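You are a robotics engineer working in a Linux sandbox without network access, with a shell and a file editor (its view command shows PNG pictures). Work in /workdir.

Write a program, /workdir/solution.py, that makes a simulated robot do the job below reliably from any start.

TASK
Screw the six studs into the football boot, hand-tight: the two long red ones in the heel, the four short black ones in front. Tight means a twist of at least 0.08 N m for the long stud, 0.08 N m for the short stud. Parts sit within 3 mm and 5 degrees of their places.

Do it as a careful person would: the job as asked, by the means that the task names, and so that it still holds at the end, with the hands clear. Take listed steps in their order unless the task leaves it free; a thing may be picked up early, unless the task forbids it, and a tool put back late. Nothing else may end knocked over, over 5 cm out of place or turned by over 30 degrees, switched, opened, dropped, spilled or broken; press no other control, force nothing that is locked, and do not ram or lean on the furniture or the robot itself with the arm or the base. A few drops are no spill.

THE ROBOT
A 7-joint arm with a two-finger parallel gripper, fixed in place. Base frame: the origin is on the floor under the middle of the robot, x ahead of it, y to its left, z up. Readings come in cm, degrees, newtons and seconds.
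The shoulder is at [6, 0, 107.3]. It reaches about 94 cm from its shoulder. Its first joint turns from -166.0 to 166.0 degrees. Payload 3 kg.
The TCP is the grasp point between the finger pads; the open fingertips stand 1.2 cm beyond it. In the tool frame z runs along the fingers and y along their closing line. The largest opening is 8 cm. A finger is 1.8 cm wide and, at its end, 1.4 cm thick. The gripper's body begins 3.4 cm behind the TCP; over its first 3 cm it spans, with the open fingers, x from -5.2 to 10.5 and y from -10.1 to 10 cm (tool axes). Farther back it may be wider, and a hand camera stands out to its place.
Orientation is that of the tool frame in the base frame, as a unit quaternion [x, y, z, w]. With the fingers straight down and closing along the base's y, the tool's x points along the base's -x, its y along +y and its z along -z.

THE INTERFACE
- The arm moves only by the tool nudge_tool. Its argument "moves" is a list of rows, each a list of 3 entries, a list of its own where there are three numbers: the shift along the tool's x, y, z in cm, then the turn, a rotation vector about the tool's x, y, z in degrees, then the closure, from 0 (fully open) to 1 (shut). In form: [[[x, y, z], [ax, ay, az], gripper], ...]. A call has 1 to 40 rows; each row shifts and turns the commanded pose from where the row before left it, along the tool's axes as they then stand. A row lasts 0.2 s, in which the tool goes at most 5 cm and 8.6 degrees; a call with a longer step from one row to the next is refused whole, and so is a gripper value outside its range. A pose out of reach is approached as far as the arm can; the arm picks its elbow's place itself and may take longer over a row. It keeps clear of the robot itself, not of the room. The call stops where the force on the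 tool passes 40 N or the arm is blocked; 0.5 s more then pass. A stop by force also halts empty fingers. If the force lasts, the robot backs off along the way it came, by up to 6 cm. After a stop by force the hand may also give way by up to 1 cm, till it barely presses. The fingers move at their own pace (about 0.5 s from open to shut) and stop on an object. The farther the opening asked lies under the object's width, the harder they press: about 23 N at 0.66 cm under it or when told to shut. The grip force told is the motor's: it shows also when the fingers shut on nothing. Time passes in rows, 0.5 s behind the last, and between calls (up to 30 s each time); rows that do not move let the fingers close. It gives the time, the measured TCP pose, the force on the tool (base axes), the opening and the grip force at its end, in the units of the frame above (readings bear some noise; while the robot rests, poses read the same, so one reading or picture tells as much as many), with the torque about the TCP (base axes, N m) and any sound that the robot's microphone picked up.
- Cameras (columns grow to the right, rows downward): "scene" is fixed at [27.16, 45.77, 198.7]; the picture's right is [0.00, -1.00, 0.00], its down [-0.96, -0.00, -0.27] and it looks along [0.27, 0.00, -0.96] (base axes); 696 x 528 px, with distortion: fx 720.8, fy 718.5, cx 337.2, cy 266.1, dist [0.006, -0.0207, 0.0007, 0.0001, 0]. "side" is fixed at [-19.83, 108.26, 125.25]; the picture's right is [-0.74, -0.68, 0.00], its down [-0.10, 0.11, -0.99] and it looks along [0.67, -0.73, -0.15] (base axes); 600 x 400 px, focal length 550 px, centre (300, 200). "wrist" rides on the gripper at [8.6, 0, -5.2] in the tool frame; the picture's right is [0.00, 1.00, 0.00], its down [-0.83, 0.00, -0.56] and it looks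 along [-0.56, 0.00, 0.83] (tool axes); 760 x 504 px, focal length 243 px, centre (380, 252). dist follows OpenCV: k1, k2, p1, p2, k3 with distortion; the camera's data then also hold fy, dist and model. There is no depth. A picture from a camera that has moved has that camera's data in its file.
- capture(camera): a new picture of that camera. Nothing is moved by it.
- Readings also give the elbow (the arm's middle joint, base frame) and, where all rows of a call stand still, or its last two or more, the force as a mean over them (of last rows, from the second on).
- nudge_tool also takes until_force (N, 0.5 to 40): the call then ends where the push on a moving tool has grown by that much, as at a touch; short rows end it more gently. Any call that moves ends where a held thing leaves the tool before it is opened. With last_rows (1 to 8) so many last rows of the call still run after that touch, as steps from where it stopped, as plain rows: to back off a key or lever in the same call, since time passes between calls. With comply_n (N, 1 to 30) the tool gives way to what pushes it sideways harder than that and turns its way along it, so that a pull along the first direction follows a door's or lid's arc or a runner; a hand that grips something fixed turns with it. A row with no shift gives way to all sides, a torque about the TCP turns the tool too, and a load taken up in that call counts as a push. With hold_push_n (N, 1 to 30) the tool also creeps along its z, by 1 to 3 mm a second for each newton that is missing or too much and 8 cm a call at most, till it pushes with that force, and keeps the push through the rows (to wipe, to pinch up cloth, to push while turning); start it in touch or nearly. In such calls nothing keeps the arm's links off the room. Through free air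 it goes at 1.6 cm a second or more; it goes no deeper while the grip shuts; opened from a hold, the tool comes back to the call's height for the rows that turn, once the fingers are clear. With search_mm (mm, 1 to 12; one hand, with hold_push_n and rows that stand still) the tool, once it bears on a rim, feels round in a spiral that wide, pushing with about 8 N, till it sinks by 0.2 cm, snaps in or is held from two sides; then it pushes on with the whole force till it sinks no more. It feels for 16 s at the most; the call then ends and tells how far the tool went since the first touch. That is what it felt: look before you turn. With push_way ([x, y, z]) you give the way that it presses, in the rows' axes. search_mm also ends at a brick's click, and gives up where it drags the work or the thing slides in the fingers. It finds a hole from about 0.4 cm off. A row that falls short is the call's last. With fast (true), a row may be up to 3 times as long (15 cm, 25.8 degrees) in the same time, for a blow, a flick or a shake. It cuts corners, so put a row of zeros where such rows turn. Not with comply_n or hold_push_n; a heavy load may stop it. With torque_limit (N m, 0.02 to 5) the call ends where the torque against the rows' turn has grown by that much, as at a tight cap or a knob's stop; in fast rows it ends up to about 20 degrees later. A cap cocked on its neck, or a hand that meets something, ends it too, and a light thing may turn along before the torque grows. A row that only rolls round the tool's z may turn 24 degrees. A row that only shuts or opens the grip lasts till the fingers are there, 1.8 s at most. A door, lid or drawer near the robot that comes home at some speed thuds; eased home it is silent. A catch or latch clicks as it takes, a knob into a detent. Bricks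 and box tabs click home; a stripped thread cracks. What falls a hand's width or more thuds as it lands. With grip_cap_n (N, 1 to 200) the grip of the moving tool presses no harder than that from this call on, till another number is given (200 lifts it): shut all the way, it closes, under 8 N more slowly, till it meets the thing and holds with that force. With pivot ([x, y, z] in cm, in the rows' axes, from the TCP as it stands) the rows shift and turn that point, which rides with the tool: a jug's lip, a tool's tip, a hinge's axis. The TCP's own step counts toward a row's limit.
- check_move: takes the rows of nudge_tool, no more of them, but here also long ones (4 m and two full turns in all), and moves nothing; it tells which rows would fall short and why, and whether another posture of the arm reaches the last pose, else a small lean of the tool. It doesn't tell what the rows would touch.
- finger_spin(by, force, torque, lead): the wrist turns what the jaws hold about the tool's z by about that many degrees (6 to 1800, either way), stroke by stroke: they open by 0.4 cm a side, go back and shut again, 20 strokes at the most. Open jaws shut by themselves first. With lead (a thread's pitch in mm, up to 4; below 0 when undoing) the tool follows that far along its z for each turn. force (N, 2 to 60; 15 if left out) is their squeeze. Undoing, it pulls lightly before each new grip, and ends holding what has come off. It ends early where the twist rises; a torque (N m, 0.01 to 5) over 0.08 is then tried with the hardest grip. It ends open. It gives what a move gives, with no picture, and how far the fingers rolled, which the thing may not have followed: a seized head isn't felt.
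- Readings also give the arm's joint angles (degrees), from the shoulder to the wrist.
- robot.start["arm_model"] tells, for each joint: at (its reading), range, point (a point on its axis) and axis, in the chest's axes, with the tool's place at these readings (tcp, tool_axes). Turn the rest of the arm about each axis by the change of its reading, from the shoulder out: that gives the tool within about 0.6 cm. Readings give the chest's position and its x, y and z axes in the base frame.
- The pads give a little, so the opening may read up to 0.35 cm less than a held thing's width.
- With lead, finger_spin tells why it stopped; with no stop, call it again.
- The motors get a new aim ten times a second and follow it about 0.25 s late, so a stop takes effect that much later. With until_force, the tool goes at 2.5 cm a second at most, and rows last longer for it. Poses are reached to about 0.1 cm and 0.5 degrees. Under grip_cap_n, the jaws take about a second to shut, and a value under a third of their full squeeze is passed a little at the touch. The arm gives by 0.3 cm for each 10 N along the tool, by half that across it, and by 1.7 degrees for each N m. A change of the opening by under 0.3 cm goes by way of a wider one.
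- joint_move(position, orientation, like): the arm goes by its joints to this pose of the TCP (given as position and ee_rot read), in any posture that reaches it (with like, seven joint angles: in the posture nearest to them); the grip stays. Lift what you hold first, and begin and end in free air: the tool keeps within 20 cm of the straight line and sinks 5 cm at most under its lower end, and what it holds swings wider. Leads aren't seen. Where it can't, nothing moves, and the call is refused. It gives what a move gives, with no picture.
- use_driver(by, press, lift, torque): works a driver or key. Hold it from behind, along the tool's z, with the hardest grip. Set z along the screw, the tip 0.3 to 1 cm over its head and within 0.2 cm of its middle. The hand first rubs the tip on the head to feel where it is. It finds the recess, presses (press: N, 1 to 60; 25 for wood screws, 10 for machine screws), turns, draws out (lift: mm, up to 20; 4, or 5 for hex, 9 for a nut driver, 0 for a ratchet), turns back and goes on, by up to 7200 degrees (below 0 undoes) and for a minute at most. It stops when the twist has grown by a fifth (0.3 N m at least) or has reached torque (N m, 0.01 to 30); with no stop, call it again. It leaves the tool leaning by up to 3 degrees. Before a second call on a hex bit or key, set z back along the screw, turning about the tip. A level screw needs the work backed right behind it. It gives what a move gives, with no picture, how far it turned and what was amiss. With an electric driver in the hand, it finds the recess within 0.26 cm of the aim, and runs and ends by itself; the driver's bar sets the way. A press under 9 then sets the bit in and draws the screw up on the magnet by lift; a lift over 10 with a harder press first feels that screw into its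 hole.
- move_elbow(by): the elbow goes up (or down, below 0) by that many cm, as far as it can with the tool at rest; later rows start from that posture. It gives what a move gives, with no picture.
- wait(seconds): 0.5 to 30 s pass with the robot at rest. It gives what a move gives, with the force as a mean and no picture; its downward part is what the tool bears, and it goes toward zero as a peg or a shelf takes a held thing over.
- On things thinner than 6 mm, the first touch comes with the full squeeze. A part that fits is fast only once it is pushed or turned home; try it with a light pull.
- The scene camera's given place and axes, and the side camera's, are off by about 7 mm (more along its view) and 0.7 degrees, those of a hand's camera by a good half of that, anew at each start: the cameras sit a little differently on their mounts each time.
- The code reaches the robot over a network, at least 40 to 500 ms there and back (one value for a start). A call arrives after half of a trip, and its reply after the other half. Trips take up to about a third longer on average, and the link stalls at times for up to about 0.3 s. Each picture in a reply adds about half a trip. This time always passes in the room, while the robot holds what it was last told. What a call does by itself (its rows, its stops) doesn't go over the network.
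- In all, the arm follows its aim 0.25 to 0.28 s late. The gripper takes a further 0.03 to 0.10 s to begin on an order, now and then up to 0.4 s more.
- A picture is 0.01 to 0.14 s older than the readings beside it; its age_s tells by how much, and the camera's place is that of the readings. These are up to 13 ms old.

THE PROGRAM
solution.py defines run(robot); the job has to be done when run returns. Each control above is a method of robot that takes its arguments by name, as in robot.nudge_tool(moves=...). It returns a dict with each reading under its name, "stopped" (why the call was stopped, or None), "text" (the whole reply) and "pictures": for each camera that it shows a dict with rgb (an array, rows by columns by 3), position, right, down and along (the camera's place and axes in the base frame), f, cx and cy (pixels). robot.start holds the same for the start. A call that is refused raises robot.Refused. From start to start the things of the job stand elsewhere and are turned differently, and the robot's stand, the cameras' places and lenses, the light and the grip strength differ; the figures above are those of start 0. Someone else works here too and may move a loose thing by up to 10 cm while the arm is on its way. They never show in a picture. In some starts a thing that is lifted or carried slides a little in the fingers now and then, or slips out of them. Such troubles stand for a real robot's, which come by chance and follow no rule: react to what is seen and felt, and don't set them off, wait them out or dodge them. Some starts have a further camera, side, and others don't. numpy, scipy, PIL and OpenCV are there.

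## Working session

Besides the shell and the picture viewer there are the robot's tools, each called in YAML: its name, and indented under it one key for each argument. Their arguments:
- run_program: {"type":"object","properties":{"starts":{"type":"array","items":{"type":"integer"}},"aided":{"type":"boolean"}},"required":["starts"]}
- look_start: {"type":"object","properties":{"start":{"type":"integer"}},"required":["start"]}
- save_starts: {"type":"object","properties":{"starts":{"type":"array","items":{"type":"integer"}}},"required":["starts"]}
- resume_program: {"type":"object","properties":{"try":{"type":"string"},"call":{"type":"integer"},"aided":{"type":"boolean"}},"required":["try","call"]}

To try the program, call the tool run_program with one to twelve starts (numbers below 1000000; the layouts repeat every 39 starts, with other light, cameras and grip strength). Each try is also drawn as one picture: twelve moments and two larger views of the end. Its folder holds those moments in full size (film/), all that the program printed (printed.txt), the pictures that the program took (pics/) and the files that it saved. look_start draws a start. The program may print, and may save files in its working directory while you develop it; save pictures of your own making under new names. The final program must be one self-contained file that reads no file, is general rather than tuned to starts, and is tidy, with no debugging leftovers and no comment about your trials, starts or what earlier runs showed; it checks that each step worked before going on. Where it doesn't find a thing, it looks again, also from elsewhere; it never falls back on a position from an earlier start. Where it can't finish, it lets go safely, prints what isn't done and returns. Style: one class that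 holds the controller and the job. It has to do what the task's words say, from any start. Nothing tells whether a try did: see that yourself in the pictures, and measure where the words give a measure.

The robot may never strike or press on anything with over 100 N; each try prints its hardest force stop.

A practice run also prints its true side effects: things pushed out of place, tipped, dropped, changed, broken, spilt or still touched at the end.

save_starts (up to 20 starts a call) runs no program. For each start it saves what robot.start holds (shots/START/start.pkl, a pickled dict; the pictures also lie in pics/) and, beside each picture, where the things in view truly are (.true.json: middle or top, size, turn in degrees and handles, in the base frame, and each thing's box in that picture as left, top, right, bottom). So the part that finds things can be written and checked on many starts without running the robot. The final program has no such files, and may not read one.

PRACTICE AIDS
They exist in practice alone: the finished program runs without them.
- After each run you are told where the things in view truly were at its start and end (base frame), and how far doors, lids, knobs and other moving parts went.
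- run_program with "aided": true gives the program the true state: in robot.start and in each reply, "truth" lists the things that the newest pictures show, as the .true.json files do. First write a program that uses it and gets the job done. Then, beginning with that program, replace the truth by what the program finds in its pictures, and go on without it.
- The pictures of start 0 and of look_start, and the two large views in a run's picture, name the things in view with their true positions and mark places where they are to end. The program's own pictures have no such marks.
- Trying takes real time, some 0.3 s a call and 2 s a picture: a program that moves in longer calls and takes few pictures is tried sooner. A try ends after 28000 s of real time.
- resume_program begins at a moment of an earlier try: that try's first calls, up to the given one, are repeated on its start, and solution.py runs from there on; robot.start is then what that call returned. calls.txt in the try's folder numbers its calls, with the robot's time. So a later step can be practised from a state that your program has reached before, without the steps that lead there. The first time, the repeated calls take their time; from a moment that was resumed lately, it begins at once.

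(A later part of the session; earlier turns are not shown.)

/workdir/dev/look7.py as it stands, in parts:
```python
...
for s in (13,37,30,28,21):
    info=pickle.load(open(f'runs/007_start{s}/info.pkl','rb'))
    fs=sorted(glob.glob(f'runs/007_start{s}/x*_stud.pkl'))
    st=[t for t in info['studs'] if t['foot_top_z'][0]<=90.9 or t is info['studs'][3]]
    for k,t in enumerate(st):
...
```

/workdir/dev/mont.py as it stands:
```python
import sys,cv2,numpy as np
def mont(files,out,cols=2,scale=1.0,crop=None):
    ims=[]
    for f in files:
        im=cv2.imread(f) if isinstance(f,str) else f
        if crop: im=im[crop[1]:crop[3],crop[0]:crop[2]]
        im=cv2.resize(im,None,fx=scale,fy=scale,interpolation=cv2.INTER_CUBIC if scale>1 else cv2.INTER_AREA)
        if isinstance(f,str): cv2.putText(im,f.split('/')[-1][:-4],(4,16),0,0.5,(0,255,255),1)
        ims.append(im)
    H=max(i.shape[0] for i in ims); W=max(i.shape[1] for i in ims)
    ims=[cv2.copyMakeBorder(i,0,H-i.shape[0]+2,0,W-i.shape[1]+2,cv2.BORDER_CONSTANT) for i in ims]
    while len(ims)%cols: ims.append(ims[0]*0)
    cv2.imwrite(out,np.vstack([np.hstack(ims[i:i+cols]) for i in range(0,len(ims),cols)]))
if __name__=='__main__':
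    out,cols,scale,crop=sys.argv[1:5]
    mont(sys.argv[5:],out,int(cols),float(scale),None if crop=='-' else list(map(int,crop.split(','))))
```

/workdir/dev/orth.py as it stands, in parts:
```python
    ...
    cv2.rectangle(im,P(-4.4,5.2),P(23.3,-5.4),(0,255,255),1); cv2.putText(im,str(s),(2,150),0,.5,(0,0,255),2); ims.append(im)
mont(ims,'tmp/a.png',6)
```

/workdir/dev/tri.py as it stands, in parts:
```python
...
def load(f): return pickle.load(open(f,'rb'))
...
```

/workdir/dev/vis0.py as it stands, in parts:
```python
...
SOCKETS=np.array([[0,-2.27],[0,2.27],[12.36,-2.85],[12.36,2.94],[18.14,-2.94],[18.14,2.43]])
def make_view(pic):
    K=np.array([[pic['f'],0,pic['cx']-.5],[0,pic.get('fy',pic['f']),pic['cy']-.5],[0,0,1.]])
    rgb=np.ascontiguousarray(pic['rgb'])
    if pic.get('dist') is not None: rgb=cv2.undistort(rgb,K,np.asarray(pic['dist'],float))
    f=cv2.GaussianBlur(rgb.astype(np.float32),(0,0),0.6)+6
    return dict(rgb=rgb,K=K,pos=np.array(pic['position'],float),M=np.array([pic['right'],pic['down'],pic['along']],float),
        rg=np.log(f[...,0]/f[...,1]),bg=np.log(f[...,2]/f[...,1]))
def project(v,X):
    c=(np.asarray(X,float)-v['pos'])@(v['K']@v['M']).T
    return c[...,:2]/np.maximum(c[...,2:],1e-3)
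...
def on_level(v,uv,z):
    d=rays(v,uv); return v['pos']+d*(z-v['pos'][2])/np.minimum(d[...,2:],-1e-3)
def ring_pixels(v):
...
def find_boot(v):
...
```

```bash
cd /workdir; f(){ sed -e "s/ M \[[^]]*\]//; s/ j7 [-0-9.]*//; s/ t [0-9.]* p/ /; s/ open [0-9.]* [0-9.]* |/ |/" $1 | cut -c1-${2:-170}; }; f runs/011_start78/log.txt 100 | grep -E "^(===|touch|glide|pull|left)" | head -56; echo; sed -e "s/ M \[[^]]*\]//; s/ j7 [-0-9.]*//; s/ t [0-9.]* p/ /" runs/011_start117/log.txt | cut -c1-108| grep -E "^(===|lifted|still|pull|left)"; grep -E "^(touch|search)" runs/011_start39/log.txt | cut -c1-16
```

```text
=== trial 2 0
touch  [63.08, 31.96, 102.8] F [-0.2, 0.0, 0.1] | ([63.0, 32.0, 101.8], -120.0, 0) stopped in row 8:
glide  [62.95, 31.93, 102.81] F [-0.39, -0.01, 0.14] | ([62.9, 31.9, 101.8], -120.0, 0) None 
glide  [62.84, 32.0, 102.79] F [-0.16, 0.29, 0.11] | ([62.8, 32.0, 101.8], -120.0, 0) None 
glide  [62.84, 31.99, 102.78] F [0.01, -0.09, 0.19] | ([62.8, 32.0, 101.8], -120.0, 0) None 
glide  [62.62, 31.97, 102.76] F [-3.15, -0.77, 0.43] | ([62.5, 32.0, 101.7], -120.0, 0) None 
glide  [62.62, 31.96, 102.76] F [0.37, 0.09, 0.23] | ([62.5, 32.0, 101.7], -120.0, 0) None 
glide  [62.61, 31.96, 102.76] F [3.56, 1.69, -0.44] | ([62.5, 32.0, 101.7], -120.0, 0) None 
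glide  [62.61, 31.96, 102.76] F [3.65, 1.64, -0.19] | ([62.5, 32.0, 101.7], -120.0, 0) None 
glide  [62.61, 31.96, 102.77] F [6.6, 0.91, -0.23] | ([62.5, 32.0, 101.7], -120.0, 0) None 
pull  [62.57, 31.99, 102.94] F [5.79, 0.76, -1.03] | ([62.5, 32.0, 101.9], -120.0, 0) None 
left  [62.29, 32.02, 109.0] F [-0.3, 0.1, -0.6] | ([62.5, 32.0, 101.7], -120.0, 0) None 
=== trial 2 1
touch  [62.68, 26.28, 103.05] F [-0.4, -0.4, 0.2] | ([62.9, 26.3, 101.8], -120.0, 0) stopped in row 
glide  [62.57, 26.28, 103.06] F [-0.19, 0.15, -0.13] | ([62.8, 26.3, 101.8], -120.0, 0) None 
glide  [62.51, 26.25, 103.06] F [-0.29, 0.18, -0.21] | ([62.7, 26.2, 101.8], -120.0, 0) None 
glide  [62.51, 26.24, 103.06] F [0.05, 0.17, -0.92] | ([62.7, 26.2, 101.8], -120.0, 0) None 
glide  [62.32, 26.22, 103.06] F [-2.2, -0.64, 0.57] | ([62.4, 26.2, 101.7], -120.0, 0) None 
glide  [62.31, 26.22, 103.06] F [-0.19, 0.29, 0.18] | ([62.4, 26.2, 101.7], -120.0, 0) None 
glide  [62.31, 26.22, 103.06] F [3.29, 1.03, -0.41] | ([62.4, 26.2, 101.7], -120.0, 0) None 
glide  [62.31, 26.22, 103.06] F [7.46, 0.93, -0.86] | ([62.4, 26.2, 101.7], -120.0, 0) None 
pull  [62.28, 26.2, 103.26] F [6.38, 0.65, -1.17] | ([62.4, 26.2, 101.9], -120.0, 0) None 
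left  [62.18, 26.3, 109.35] F [0.4, 0.2, -0.9] | ([62.4, 26.2, 101.7], -120.0, 0) None 
=== trial 2 2
touch  [68.11, 26.34, 102.98] F [0.5, 0.1, 0.7] | ([68.2, 26.3, 101.8], -120.0, 0) stopped in row 8:
glide  [68.0, 26.31, 103.0] F [0.29, -0.02, 0.05] | ([68.1, 26.3, 101.8], -120.0, 0) None 
glide  [68.0, 26.3, 102.99] F [-0.23, -0.14, -0.38] | ([68.1, 26.3, 101.8], -120.0, 0) None 
glide  [67.84, 26.2, 102.96] F [-3.56, -2.17, -0.41] | ([67.8, 26.2, 101.7], -120.0, 0) None 
glide  [67.84, 26.2, 102.96] F [0.11, -2.38, -0.37] | ([67.8, 26.2, 101.7], -120.0, 0) None 
glide  [67.84, 26.2, 102.96] F [3.11, -2.03, -0.51] | ([67.8, 26.2, 101.7], -120.0, 0) None 
glide  [67.84, 26.2, 102.96] F [3.6, -1.43, -0.64] | ([67.8, 26.2, 101.7], -120.0, 0) None 
glide  [67.84, 26.2, 102.96] F [7.55, -0.24, -1.15] | ([67.8, 26.2, 101.7], -120.0, 0) None 
pull  [67.72, 26.23, 103.14] F [5.13, -1.71, -1.05] | ([67.8, 26.2, 101.9], -120.0, 1) None 
left  [67.54, 26.35, 109.23] F [0.5, -0.6, 0.2] | ([67.8, 26.2, 101.7], -120.0, 0) None 
=== trial 2 3
touch  [67.95, 44.54, 102.81] F [-1.0, -0.5, 0.1] | ([68.1, 44.5, 102.0], -120.0, 0) stopped in row 
glide  [67.96, 44.54, 102.81] F [0.35, -0.03, 0.21] | ([68.1, 44.5, 102.0], -120.0, 0) None 
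glide  [67.9, 44.51, 102.81] F [0.1, 0.11, -0.06] | ([68.0, 44.5, 102.0], -120.0, 0) None 
glide  [67.79, 44.47, 102.82] F [0.29, 0.01, -0.38] | ([67.9, 44.5, 102.0], -120.0, 0) None 
glide  [67.6, 44.38, 102.79] F [-3.55, -3.46, -0.2] | ([67.6, 44.4, 102.0], -121.0, 0) None 
glide  [67.6, 44.38, 102.79] F [-4.02, -2.99, 0.24] | ([67.6, 44.4, 102.0], -121.0, 0) None 
glide  [67.6, 44.38, 102.79] F [-0.98, -4.14, 0.14] | ([67.6, 44.4, 102.0], -121.0, 0) None 
glide  [67.6, 44.37, 102.79] F [3.13, -2.19, -0.45] | ([67.6, 44.4, 102.0], -121.0, 0) None 
glide  [67.6, 44.37, 102.79] F [6.79, 0.08, -1.26] | ([67.6, 44.4, 102.0], -121.0, 0) None 
pull  [67.34, 44.47, 103.09] F [1.57, -0.06, -0.61] | ([67.4, 44.5, 102.3], -121.0, 0) None 
left  [67.42, 44.54, 109.12] F [-0.5, -0.3, -0.6] | ([67.4, 44.5, 102.0], -120.0, 2) None 
=== trial 2 4
touch  [68.85, 32.14, 104.08] F [-0.5, 0.7, -0.4] | ([67.8, 26.2, 101.7], -120.0, 0) None 
glide  [68.74, 32.19, 104.22] F [0.06, -0.24, 0.03] | ([67.8, 26.2, 101.7], -120.0, 0) None 
glide  [68.74, 32.19, 104.21] F [0.39, 0.46, 0.24] | ([67.8, 26.2, 101.7], -120.0, 0) None 
glide  [68.63, 32.15, 104.26] F [0.15, 0.16, 0.26] | ([67.8, 26.2, 101.7], -120.0, 0) None 
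glide  [68.54, 32.13, 104.26] F [0.07, -0.07, -0.02] | ([67.8, 26.2, 101.7], -120.0, 0) None 
glide  [68.43, 32.1, 104.25] F [-0.18, 0.11, 0.11] | ([62.5, 32.0, 101.7], -120.0, 0) None 
glide  [68.44, 32.09, 104.24] F [-0.02, 0.12, -0.06] | ([67.8, 26.2, 101.7], -120.0, 0) None 
glide  [68.33, 32.18, 104.27] F [-0.35, 0.2, -0.25] | ([62.5, 32.0, 101.7], -120.0, 0) None 
glide  [68.24, 32.14, 104.25] F [0.05, -0.05, 0.04] | ([62.5, 32.0, 101.7], -120.0, 0) None 

=== trial 3 0
lifted  [53.32, 34.96, 108.07] F [0.3, 1.1, -0.8] open 1.53 29.1 | ([53.5, 35.0, 106.8], -97.0, 2) None 
still  [62.29, 31.95, 103.07] F [-2.67, -1.68, 0.59] open 1.52 29.0 | ([62.5, 32.0, 101.7], -121.0, 0) None 
pull  [62.39, 32.0, 103.36] F [-0.82, -0.17, -0.85] open 1.52 28.9 | ([62.6, 32.0, 102.0], -121.0, 0) None 
still  [62.44, 31.96, 103.06] F [-1.75, -1.74, -0.55] open 1.52 29.4 | ([62.5, 32.0, 101.7], -120.0, 0) None
pull  [62.51, 32.01, 103.34] F [-1.01, -0.56, -0.87] open 1.52 29.2 | ([62.6, 32.0, 102.0], -120.0, 0) None 
still  [62.27, 31.97, 103.1] F [-4.37, 0.29, -1.15] open 1.52 29.1 | ([62.5, 31.9, 101.7], -120.0, 0) None 
pull  [62.4, 31.91, 103.51] F [-0.9, -0.07, -0.94] open 1.52 29.1 | ([62.7, 31.9, 102.1], -120.0, 0) None 
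still  [62.62, 32.0, 103.14] F [0.0, -0.17, 0.36] open 1.52 28.3 | ([62.9, 32.0, 101.8], -120.0, 0) None 
pull  [62.67, 31.91, 103.33] F [0.05, 0.02, -0.16] open 1.52 28.9 | ([62.9, 31.9, 102.0], -120.0, 0) None 
still  [62.26, 31.96, 103.11] F [1.17, -2.37, 0.55] open 1.52 29.8 | ([62.5, 32.0, 101.7], -120.0, 0) None 
pull  [62.21, 32.07, 103.32] F [0.5, -0.94, -1.13] open 1.52 29.3 | ([62.5, 32.1, 102.0], -120.0, 0) None 
left  [61.09, 32.31, 109.87] F [-0.2, 0.3, -0.2] open 3.24 0.2 | ([62.5, 31.9, 101.7], -121.0, 0) None 
=== trial 3 1
lifted  [53.86, 40.13, 107.89] F [-0.2, 0.9, 0.2] open 1.55 29.3 | ([54.2, 40.3, 106.6], -96.0, 1) None 
still  [62.05, 26.18, 103.02] F [-2.37, -1.53, -0.05] open 1.55 28.9 | ([62.4, 26.2, 101.7], -120.0, 0) None
pull  [62.19, 26.14, 103.28] F [-1.03, -0.27, -1.05] open 1.55 28.9 | ([62.6, 26.1, 102.0], -120.0, 0) None 
still  [62.19, 26.17, 103.01] F [-3.07, -1.73, 0.5] open 1.55 28.4 | ([62.4, 26.2, 101.7], -120.0, 0) None 
pull  [62.35, 26.13, 103.27] F [-1.68, 0.13, -1.02] open 1.55 29.3 | ([62.6, 26.1, 102.0], -120.0, 0) None 
still  [62.1, 26.21, 103.27] F [0.6, -1.03, 0.07] open 1.55 28.8 | ([62.4, 26.2, 101.9], -120.0, 0) None 
pull  [61.97, 26.23, 103.43] F [0.01, 0.09, 0.06] open 1.55 28.7 | ([62.3, 26.3, 102.1], -120.0, 0) None 
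still  [62.59, 26.33, 103.12] F [-0.21, -0.17, 0.25] open 1.55 29.0 | ([62.9, 26.3, 101.8], -121.0, 0) None 
pull  [62.61, 26.34, 103.3] F [0.03, 0.12, 0.0] open 1.55 29.1 | ([62.9, 26.3, 102.0], -121.0, 0) None 
still  [62.02, 26.16, 103.11] F [0.06, 0.07, -0.05] open 1.54 29.2 | ([62.4, 26.2, 101.7], -120.0, 0) None 
pull  [61.93, 26.15, 103.28] F [1.16, 1.2, -0.75] open 1.54 29.1 | ([62.4, 26.1, 101.9], -120.0, 1) None 
left  [60.68, 26.3, 109.79] F [0.5, -0.3, -1.2] open 3.24 0.1 | ([62.4, 26.2, 101.7], -120.0, 0) None 
=== trial 3 2
lifted  [54.56, 45.24, 108.45] F [0.2, -0.2, 1.1] open 1.55 28.8 | ([54.8, 45.3, 107.1], -96.0, 0) None 
still  [67.66, 26.18, 103.09] F [0.91, -2.02, 0.21] open 1.55 29.3 | ([67.8, 26.2, 101.7], -119.0, 0) None 
pull  [67.61, 26.26, 103.38] F [-0.23, -0.42, -1.01] open 1.55 28.8 | ([67.7, 26.3, 102.0], -119.0, 0) None 
still  [67.72, 26.2, 103.09] F [0.05, 0.0, -0.04] open 1.55 28.6 | ([67.8, 26.2, 101.7], -119.0, 0) None 
pull  [67.7, 26.27, 103.43] F [-0.19, -0.31, -1.71] open 1.55 29.0 | ([67.8, 26.3, 102.1], -119.0, 0) None 
left  [66.34, 26.31, 108.58] F [0.6, -0.3, 0.1] open 3.22 0.0 | ([67.8, 26.2, 101.7], -119.0, 0) None 
=== trial 3 3
lifted  [55.18, 50.33, 107.65] F [0.6, -0.6, -0.5] open 1.78 28.9 | ([55.5, 50.1, 106.8], -96.0, 1) None 
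still  [67.39, 44.32, 102.96] F [-0.92, 2.18, -0.14] open 1.55 29.4 | ([67.6, 44.3, 102.0], -61.0, 0) None 
pull  [67.37, 44.35, 103.17] F [-0.24, 0.92, -0.57] open 1.55 28.9 | ([67.6, 44.4, 102.2], -62.0, 0) None 
still  [67.69, 44.23, 103.02] F [-0.21, 0.17, 0.27] open 1.55 28.9 | ([68.0, 44.2, 102.0], -62.0, 0) None 
pull  [67.71, 44.2, 103.27] F [-0.05, -0.2, 0.15] open 1.55 29.6 | ([68.0, 44.2, 102.3], -62.0, 0) None 
still  [67.23, 44.28, 103.17] F [-0.45, 0.51, -0.08] open 1.54 29.0 | ([67.7, 44.3, 102.2], -58.0, 1) None 
pull  [67.23, 44.26, 103.45] F [0.24, 0.12, 0.25] open 1.54 28.5 | ([67.7, 44.3, 102.4], -58.0, 1) None 
still  [67.69, 44.37, 103.03] F [0.02, 0.03, 0.36] open 1.54 29.2 | ([68.1, 44.4, 102.0], -58.0, 1) None 
pull  [67.79, 44.43, 103.31] F [-0.07, 0.05, -0.16] open 1.54 29.2 | ([68.2, 44.4, 102.3], -58.0, 1) None 
still  [67.18, 44.33, 103.01] F [0.27, -0.21, 0.53] open 1.55 29.1 | ([67.6, 44.3, 102.0], -59.0, 0) None 
pull  [67.19, 44.33, 103.28] F [-0.21, 0.1, -1.03] open 1.55 28.5 | ([67.7, 44.3, 102.2], -59.0, 0) None 
left  [65.43, 44.32, 109.46] F [-0.4, 0.2, -0.4] open 3.28 0.1 | ([67.6, 44.3, 102.0], -59.0, 0) None 
=== trial 3 4
lifted  [55.84, 55.26, 108.24] F [0.0, 0.0, -1.1] open 1.55 28.7 | ([55.9, 55.2, 106.6], -96.0, 0) None 
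still  [68.2, 31.95, 103.44] F [-0.83, 1.65, 0.21] open 1.55 28.5 | ([68.3, 31.9, 101.7], -60.0, 0) None 
pull  [68.21, 31.93, 103.77] F [-0.48, 0.31, -1.42] open 1.55 28.5 | ([68.3, 31.9, 102.1], -60.0, 0) None 
still  [68.14, 31.94, 103.52] F [-0.41, 1.97, -0.14] open 1.54 29.3 | ([68.3, 31.9, 101.7], -60.0, 0) None 
pull  [68.19, 31.92, 103.7] F [-3.5, 0.9, -1.35] open 1.54 29.0 | ([68.3, 31.9, 101.9], -60.0, 0) None 
still  [68.08, 31.97, 103.52] F [1.07, -1.67, 0.6] open 1.49 29.4 | ([68.3, 31.9, 101.7], -60.0, 0) None 
pull  [68.1, 32.1, 103.81] F [-0.39, -0.96, -1.09] open 1.49 28.7 | ([68.3, 32.1, 102.0], -60.0, 0) None 
still  [68.41, 31.84, 103.55] F [-0.22, 0.09, 0.76] open 1.49 29.0 | ([68.7, 31.8, 101.8], -60.0, 0) None 
pull  [68.43, 31.84, 103.86] F [0.1, 0.33, -0.05] open 1.49 28.9 | ([68.7, 31.8, 102.1], -60.0, 0) None 
still  [67.91, 31.95, 103.59] F [1.33, -2.51, 0.11] open 1.49 28.4 | ([68.3, 31.9, 101.7], -60.0, 0) None 
pull  [67.82, 32.16, 103.88] F [0.35, -1.04, -0.92] open 1.49 29.1 | ([68.2, 32.1, 102.1], -60.0, 0) None 
left  [66.67, 32.19, 110.26] F [0.5, 0.3, 0.0] open 3.22 0.1 | ([68.3, 31.9, 101.7], -60.0, 0) None 
touch t 14.8 p [
search t 33.3 p 
touch t 50.7 p [
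search t 58.0 p 
touch t 76.1 p [
search t 94.6 p 
touch t 112.6 p 
search t 128.3 p
touch t 147.2 p 
search t 168.5 p
```

```bash
cd /workdir; cat > dev/cls.py <<'E'
import pickle,glob,sys,numpy as np,cv2
sys.path.insert(0,'dev')
from vis0 import *
from mont import mont
ims=[]
for s in (13,37,30,21,28):
    info=pickle.load(open(f'runs/007_start{s}/info.pkl','rb'))
    fs=sorted(glob.glob(f'runs/007_start{s}/x*_stud.pkl'))
    st=[t for t in info['studs'] if t['foot_top_z'][0]<=90.9 or t is info['studs'][3]]
    for k,t in enumerate(st):
        if t['tilt']==0 and s not in(21,): continue
        for f in fs[3*k:3*k+3:2]:
            v=make_view(pickle.load(open(f,'rb'))); u=tuple(map(float,project(v,t['centre'])))
            g=lambda a:cv2.getRectSubPix(a,(56,56),u)
            bg=g(v['bg']); rg=g(v['rg']); im=g(v['rgb']); w=np.median(bg); lum=im.mean(2)
            stud=np.clip((bg/w-0.8)/-0.6,0,1); red=np.clip((rg-.5)/.35,0,1)
            metal=stud*(1-red)*np.clip((lum/np.median(lum)-.55)/.4,0,1)
            o=np.dstack([stud*(1-red),metal,red])*255
            im=cv2.resize(np.hstack([im[:,:,::-1],o.astype(np.uint8)]),None,fx=2.8,fy=2.8,interpolation=cv2.INTER_CUBIC)
            cv2.putText(im,f"{s} {w:.2f} {np.median(rg):.2f}",(3,14),0,.5,(0,255,255),1); ims.append(im)
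mont(ims,'tmp/a.png',4)
E
python3 dev/cls.py
```

```text
(no output)
```

View /workdir/tmp/a.png

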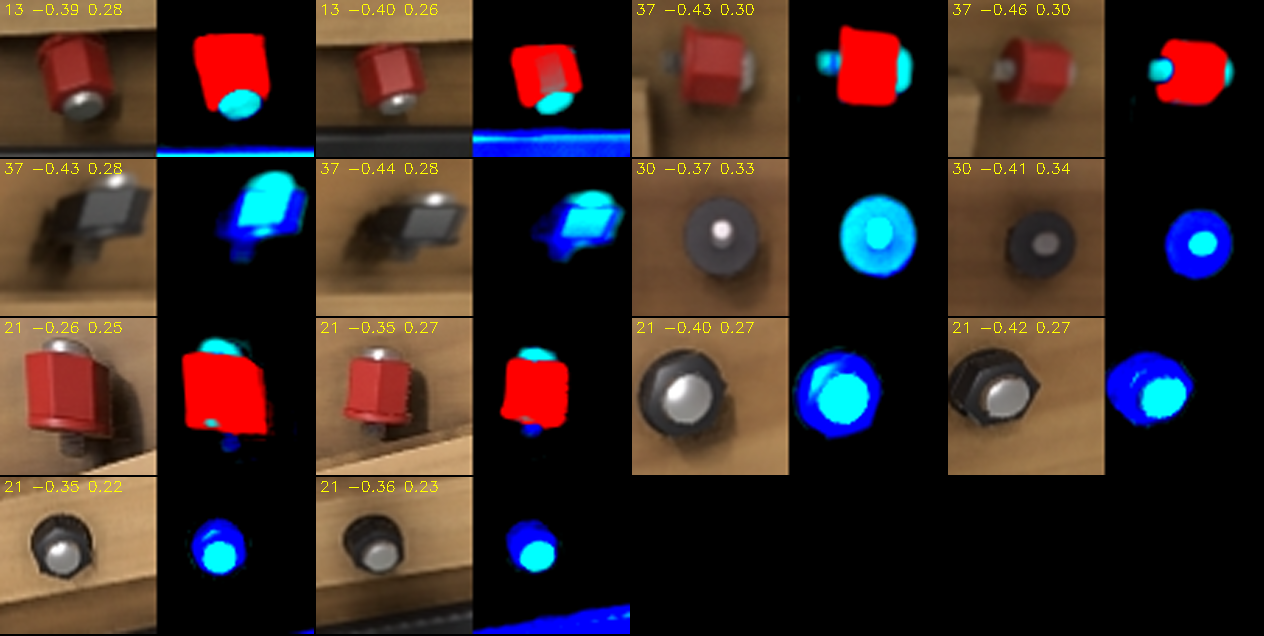

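```bash
cd /workdir; mkdir -p src; cat > dev/fitproto.py <<'E'
import pickle,glob,sys,time,numpy as np,cv2,itertools
from types import SimpleNamespace as Bag
from scipy.optimize import least_squares
from scipy.spatial.transform import Rotation as Rot
sys.path.insert(0,'dev')
import vis0
from vis0 import *
from mont import mont
def calibrate(views,o,a,verbose=True):
    H=np.c_[o[:2]+SOCKETS@np.array([[np.cos(a),np.sin(a)],[-np.sin(a),np.cos(a)]]),np.full(6,o[2])]
    obs=[]
    for i,v in enumerate(views):
        for c,cont in ring_pixels(v):
            q=on_level(v,cont,o[2]); m=cv2.moments((q[:,:2]-q[0,:2]).astype(np.float32))
            if m['m00']==0: continue
            X=np.r_[q[0,:2]+np.array([m['m10'],m['m01']])/m['m00'],o[2]]; r=np.sqrt(m['m00']/np.pi)
            d=np.linalg.norm(H-X,axis=1)
            if d.min()<2 and .6<r<1.0: obs.append((i,d.argmin(),project(v,X)))
    def corr(v,x): w=dict(v); w['pos']=v['pos']+v['M'].T@x[:3]; w['M']=Rot.from_rotvec(x[3:6]).as_matrix().T@v['M']; return w
    def res(x):
        V=[corr(v,x) for v in views]; Hh=np.c_[x[7:].reshape(6,2),np.full(6,x[6])]
        return np.r_[np.concatenate([project(V[i],Hh[j])-uv for i,j,uv in obs])/.2,x[:3]/.5,x[3:6]/.01]
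    s=least_squares(res,np.r_[np.zeros(6),o[2],H[:,:2].ravel()],x_scale='jac',loss='soft_l1',f_scale=2)
    if verbose: print(len(obs),'rms',np.sqrt(np.mean(s.fun[:-6]**2)).round(2)*.2,s.x[:3].round(2),np.degrees(s.x[3:6]).round(2),s.x[6].round(2),np.sqrt(np.diag(np.linalg.inv(s.jac.T@s.jac)))[[0,1,2,6]].round(3))
    return lambda v:corr(v,s.x),np.c_[s.x[7:].reshape(6,2),np.full(6,s.x[6])]
N,SS,SC=48,3,12.
def crop(v,c):
    z=c-v['pos']; d=np.linalg.norm(z); z=z/d; x=np.cross(v['M'][1],z); x/=np.linalg.norm(x)
    P=np.array([[SC*d,0,(N-1)/2],[0,SC*d,(N-1)/2],[0,0,1]])@np.array([x,np.cross(z,x),z])
    Hm=P@np.linalg.inv(v['K']@v['M'])
    w=lambda a:cv2.warpPerspective(a,Hm,(N,N),flags=cv2.INTER_LINEAR,borderMode=cv2.BORDER_REPLICATE)
    rgb=w(v['rgb'].astype(np.float32)); bg=w(v['bg']); rg=w(v['rg']); wd=min(np.percentile(bg,35),-.25); lum=rgb.mean(2)
    red=np.clip((rg-.5)/.35,0,1); stud=np.maximum(red,np.clip((bg/wd-0.85)/-0.55,0,1))
    metal=stud*(1-red)*np.clip((lum/np.median(lum)-.55)/.4,0,1)
    return Bag(P=P,pos=v['pos'],rgb=rgb,cls=np.dstack([stud,red,metal]).astype(np.float32),blur=max(.7,.75*SC*d/v['K'][0,0]))
def ring(r,z,n=18,ph=0): t=np.arange(n)*2*np.pi/n+ph; return np.c_[r*np.cos(t),r*np.sin(t),np.full(n,z)]
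DIM=dict(sh=.55,sr=.27,fl=.2,fr=1.,hr=.95,hr2=.95,L=(1.6,1.1),tip=.3,tr=.58,tr2=.4)
def model(long,D=None):
    D=D or DIM; L=D['L'][0 if long else 1]
    return np.r_[ring(D['sr'],-D['sh']),ring(D['sr'],0),ring(D['fr'],0),ring(D['fr'],D['fl']),ring(D['hr'],D['fl'],6),ring(D['hr2'],L,6),ring(D['tr'],L),ring(D['tr2'],L+D['tip'])],L
def draw(c,mod,seat,R):
    V,L=mod; eye=(c.pos-seat)@R
    u=(V@R.T+seat-c.pos)@c.P.T; u=np.rint(((u[:,:2]/u[:,2:]+.5)*SS-.5)*16).astype(np.int32)
    ids=np.zeros((N*SS,N*SS),np.uint8)
    def fill(p,k): cv2.fillConvexPoly(ids,cv2.convexHull(p),k,8,4)
    def body():
        for k in range(6):
            t=(k+.5)*np.pi/3
            if eye[0]*np.cos(t)+eye[1]*np.sin(t)>.8: fill(u[[72+k,72+(k+1)%6,78+k,78+(k+1)%6]],6+k)
        if eye[2]>L: fill(u[78:84],5)
    def flange(): fill(u[36:72],3); fill(u[54:72] if eye[2]>.1 else u[36:54],4)
    parts=[lambda:fill(u[:36],1),flange,body,lambda:fill(u[84:],2)]
    k=int(np.searchsorted([0,.2,L],eye[2]))
    for i in sorted(range(4),key=lambda i:-abs(i-k)): parts[i]()
    return ids
def paint(c,ids,pal): return cv2.GaussianBlur(cv2.resize(np.take(pal,ids,0),(N,N),interpolation=cv2.INTER_AREA),(0,0),c.blur)
def clspal(long):
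    p=np.zeros((12,3),np.float32); p[1:,0]=1; p[3:,1]=long; p[2,2]=1; p[1,2]=.4; p[3:,2]=0 if long else .2; return p
def gn(res,x,h,it=8):
    r=res(x); lam=.02
    for _ in range(it):
        J=np.array([res(x+d)-res(x-d) for d in np.diag(h)])/2; A=J@J.T; g=J@r
        for _ in range(3):
            dx=-np.linalg.solve(A+(lam*np.mean(np.diag(A))+1e-9)*np.eye(len(x)),g); r2=res(x+dx*h)
            if r2@r2<r@r: x=x+dx*h; r=r2; lam/=3; break
            lam*=8
        else: break
        if abs(dx).max()<.1: break
    return x,float(r@r)
def photo(c,ids):
    cov=paint(c,ids,np.eye(12,dtype=np.float32)).reshape(-1,12); I=c.rgb.reshape(-1,3)
    out=cv2.erode((cov[:,0]>.97).reshape(N,N).astype(np.float32),np.ones((2,2)))+1e-4
    b=cv2.GaussianBlur(c.rgb*out[...,None],(0,0),2)/cv2.GaussianBlur(out,(0,0),2)[...,None]
    A=cov[:,1:]; y=I-cov[:,:1]*b.reshape(-1,3); m=np.median(I[cov[:,3:].sum(1)>.5],0) if (cov[:,3:].sum(1)>.5).any() else I.mean(0)
    col=m+np.linalg.solve(A.T@A+.5*np.eye(11),A.T@(y-A.sum(1)[:,None]*m))
    pal=np.zeros((12,4),np.float32); pal[0,3]=1; pal[1:,:3]=col
    return pal,b
def fit(views,c0,long,D=None,verbose=False):
    mod=model(long,D); mid=np.array([0,0,(mod[1]+.15)/2]); cp=clspal(long); W=np.array([1,1,.5],np.float32)
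    c=np.array(c0,float)
    for _ in range(2):
        C=[crop(v,c) for v in views]; A=np.eye(3)*1e-3; b=c*1e-3
        for k in C:
            yy,xx=np.mgrid[:N,:N]; w=k.cls[...,1 if long else 0]*(np.hypot(xx-N/2,yy-N/2)<1.6*SC)+1e-9
            d=np.linalg.solve(k.P,[(w*xx).sum()/w.sum(),(w*yy).sum()/w.sum(),1]); d/=np.linalg.norm(d); Q=np.eye(3)-np.outer(d,d); A+=Q; b+=Q@k.pos
        c=np.linalg.solve(A,b)
    C=[crop(v,c) for v in views]
    def pose(x,R0): R=R0@Rot.from_rotvec(x[3:]).as_matrix(); return x[:3]-R@mid,R
    def rc(x,R0): s,R=pose(x,R0); return np.concatenate([((paint(k,draw(k,mod,s,R),cp)-k.cls)*W).ravel() for k in C])
    h=np.array([.06]*3+[.08]*3); x0=np.r_[c,0,0,0]
    Rs=[Rot.from_euler('ZY',[a,t],degrees=True).as_matrix() for t,n in ((0,1),(36,8),(65,10),(98,16),(150,8),(180,1)) for a in np.arange(n)*360/n]
    Rs.sort(key=lambda R:np.sum(rc(x0,R)**2)); seeds=[]
    for R in Rs:
        if len(seeds)<4 and all(R[:,2]@S[:,2]<.5 for S in seeds): seeds.append(R)
    out=[]
    for R0 in seeds:
        x,e=gn(lambda x:rc(np.r_[x,0],R0),x0[:5],h[:5],6); out.append((e,x[:3],pose(np.r_[x,0],R0)[1]))
    out.sort(key=lambda t:t[0]); fin=[]
    sc=np.mean([np.median(k.rgb) for k in C])*.6
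    def cost(x,R0,fixed=None):
        s,R=pose(x,R0); r=[]
        for i,k in enumerate(C):
            ids=draw(k,mod,s,R); pal,b=fixed[i] if fixed else photo(k,ids); m=paint(k,ids,pal)
            r.append(((m[...,:3]+m[...,3:]*b-k.rgb)/sc).ravel()); r.append(((paint(k,ids,cp)-k.cls)*W*.35).ravel())
        return np.concatenate(r)
    for e,c,R in out:
        if e>1.3*out[0][0] or any(R[:,2]@f[2][:,2]>.9 for f in fin): continue
        for it in range(3):
            x=np.r_[c,0,0,0]
            if it<2:
                spins=np.radians(np.arange(-30,30,7.5)); x[5]=min(spins,key=lambda a:np.sum(cost(np.r_[x[:5],a],R)**2))
            s,R=pose(x,R); x[5]=0; F=[photo(k,draw(k,mod,s,R)) for k in C]
            x,e2=gn(lambda x:cost(x,R,F),x,h*.6,3); c=x[:3]; s,R=pose(x,R)
        fin.append((e2,s,R,e))
    fin.sort(key=lambda t:t[0]); e,s,R,e1=fin[0]
    im=[]
    for k in C:
        ids=draw(k,mod,s,R); pal,b=photo(k,ids); m=paint(k,ids,pal); im+=[k.rgb,m[...,:3]+m[...,3:]*b]
    return s,R,[round(o[0]) for o in out],[round(f[0],1) for f in fin],np.clip(np.hstack(im)[:,:,::-1],0,255).astype(np.uint8)
def cases():
    for s in (13,37,30,28,21):
        info=pickle.load(open(f'runs/007_start{s}/info.pkl','rb'))
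        V=[make_view(pickle.load(open(f,'rb'))) for f in sorted(glob.glob(f'runs/007_start{s}/x*_cal.pkl'))]
        b=find_boot(V[0]); corr,H=calibrate(V,b[1],b[2])
        fs=sorted(glob.glob(f'runs/007_start{s}/x*_stud.pkl'))
        st=[t for t in info['studs'] if t['foot_top_z'][0]<=90.9 or t is info['studs'][3]]
        for k,t in enumerate(st): yield s,t,[corr(make_view(pickle.load(open(f,'rb')))) for f in fs[3*k:3*k+3]]
if __name__=='__main__':
    ims=[]
    for s,t,views in cases():
        long=t['name'][0]=='l'; t0=time.time()
        seat,R,e1,e2,im=fit(views,np.array(t['centre'])+[.2,-.2,.2],long)
        cen=seat+R[:,2]*((2.45 if long else 1.95)/2-.55)
        print(s,t['name'][0],t['tilt'],t['yaw'],'| d',(cen-t['centre']).round(2),'tilt',np.degrees(np.arccos(R[2,2])).round(1),'dyaw',((np.degrees(np.arctan2(R[1,0],R[0,0]))-t['yaw']+30)%60-30).round(1),'roll',np.degrees(np.arctan2(R[2,1],R[2,0])).round()%60,e1,e2,round(time.time()-t0,1))
        ims.append(im)
    mont(ims,'tmp/a.png',2,2.6)
E
python3 dev/fitproto.py
```

```text
23 rms 0.122 [-0.01  0.12 -0.17] [-0.06 -0.03 -0.25] 100.8 [0.061 0.029 0.058 0.03 ]
13 l 48 39.0 | d [ 0.11 -0.18 -0.2 ] tilt 62.9 dyaw 17.6 roll 22.0 [422, 547, 770, 867] [2143.7, 2528.0] 0.8
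13 s 0 81.0 | d [ 0.05  0.03 -0.11] tilt 3.8 dyaw -29.9 roll 25.0 [171, 198, 202, 230] [891.7, 998.5, 1003.7] 1.1
13 s 0 2.0 | d [ 0.06  0.07 -0.2 ] tilt 73.4 dyaw 8.6 roll 25.0 [220, 233, 234, 245] [1506.0, 1522.4, 1673.2, 1789.8] 1.5
22 rms 0.10600000000000001 [-0.03  0.02  0.77] [0.07 0.44 0.19] 100.78 [0.059 0.032 0.056 0.032]
37 l 96 -131.0 | d [ 0.01  0.01 -0.09] tilt 91.2 dyaw 18.4 roll 0.0 [189, 264, 519, 601] [405.5] 0.5
37 l 0 -179.0 | d [-0.05 -0.01  0.07] tilt 3.1 dyaw 25.6 roll 54.0 [296, 679, 1058, 1059] [959.1] 0.5
37 s 0 165.0 | d [ 0.01  0.06 -0.17] tilt 10.5 dyaw 29.6 roll 6.0 [174, 205, 210, 212] [474.8, 616.0, 630.1, 693.7] 1.3
37 s 0 -45.0 | d [-0.06  0.09 -0.11] tilt 75.1 dyaw -15.1 roll 37.0 [225, 234, 246, 293] [957.3, 1149.8, 1554.4] 1.2
37 s 100 -27.0 | d [-0.08  0.16 -0.17] tilt 99.6 dyaw -6.6 roll 57.0 [229, 280, 282, 324] [807.5, 819.5, 826.8] 1.1
22 rms 0.11200000000000002 [-0.08 -0.22  0.4 ] [ 0.06 -0.06 -0.08] 100.77 [0.059 0.032 0.055 0.031]
30 l 0 -28.0 | d [ 0.14  0.1  -0.05] tilt 2.1 dyaw 29.1 roll 28.0 [171, 551, 968, 987] [1534.3] 0.6
30 s 153 142.0 | d [ 0.01  0.17 -0.05] tilt 155.7 dyaw -11.1 roll 11.0 [139, 140, 145, 157] [619.1, 1671.7, 1779.2, 1813.9] 1.4
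30 s 0 -89.0 | d [ 0.04  0.12 -0.11] tilt 4.8 dyaw -29.6 roll 57.0 [186, 189, 194, 197] [1420.6, 1600.8, 1639.5, 1669.8] 1.4
22 rms 0.11200000000000002 [ 0.   -0.3  -0.29] [-0.24  0.31  0.02] 100.78 [0.06  0.032 0.06  0.032]
28 l 0 -89.0 | d [-0.    0.11 -0.02] tilt 0.8 dyaw -25.9 roll 29.0 [1131, 1378, 1507, 1587] [837.6, 1260.6] 0.9
28 s 0 -82.0 | d [-0.    0.12 -0.02] tilt 2.7 dyaw 30.0 roll 32.0 [133, 171, 171, 198] [978.9, 1083.5, 1093.1] 1.0
28 s 0 -85.0 | d [-0.04  0.12 -0.17] tilt 68.9 dyaw -3.3 roll 32.0 [206, 207, 217, 222] [1380.8, 1433.1, 1501.6, 1635.1] 1.4
22 rms 0.09200000000000001 [ 0.4   0.28 -0.57] [-0.16 -0.09 -0.03] 100.78 [0.061 0.031 0.062 0.036]
21 l 96 169.0 | d [ 0.12  0.1  -0.14] tilt 94.5 dyaw 21.0 roll 0.0 [216, 302, 525, 558] [933.0] 0.5
21 s 0 90.0 | d [ 0.09  0.09 -0.17] tilt 2.6 dyaw -26.7 roll 23.0 [109, 138, 163, 172] [1050.1, 1382.0] 0.8
21 s 0 -3.0 | d [ 0.05  0.12 -0.13] tilt 3.9 dyaw -27.8 roll 58.0 [189, 237, 241, 243] [1198.8, 1334.1, 1500.1, 1613.0] 1.2
```

View /workdir/tmp/a.png

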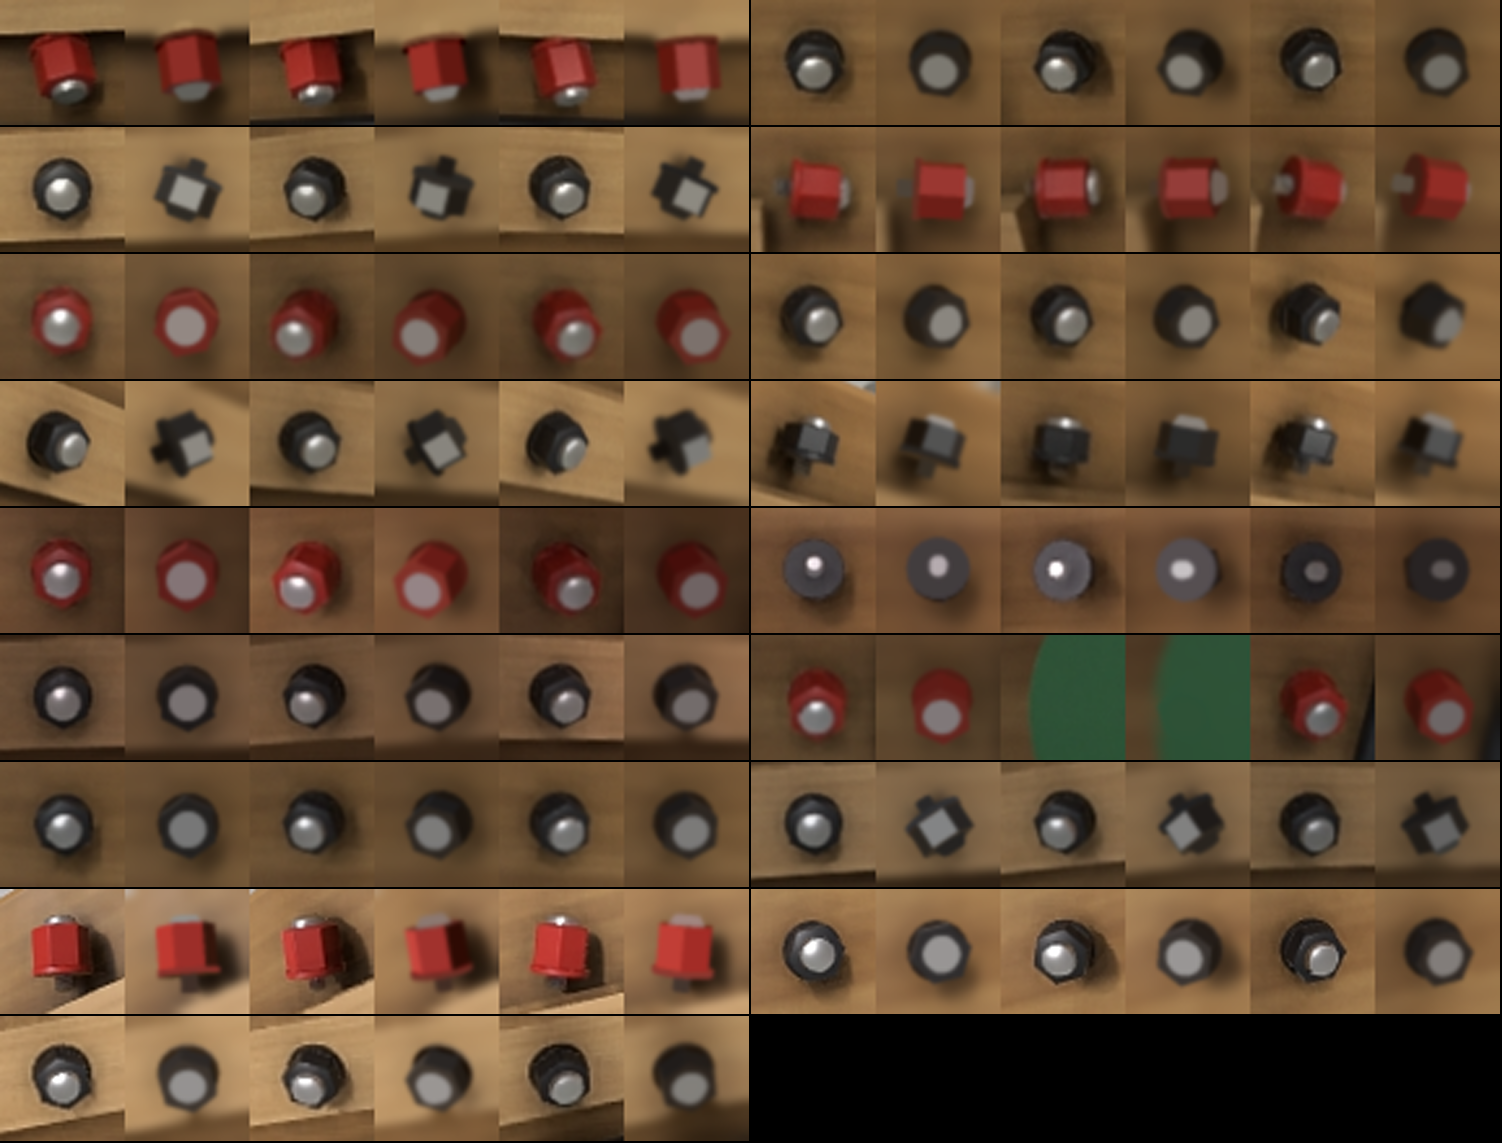

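```bash
cd /workdir; cat > dev/dims.py <<'E'
import sys; sys.path.insert(0,'dev')
import fitproto as F
from fitproto import *
F.N,F.SC=96,24.
ims=[]
for s,t,views in cases():
    if (s,t['tilt']) in ((21,96),(37,96),(37,100),(13,48)) or (s==21 and t['yaw']==90):
        for v in views:
            k=F.crop(v,np.array(t['centre'])); ims.append(np.clip((k.rgb[:,:,::-1]/255)**.7*255,0,255).astype(np.uint8))
mont(ims,'tmp/a.png',6,2.7)
E
python3 dev/dims.py >/dev/null
```

```text
(no output)
```

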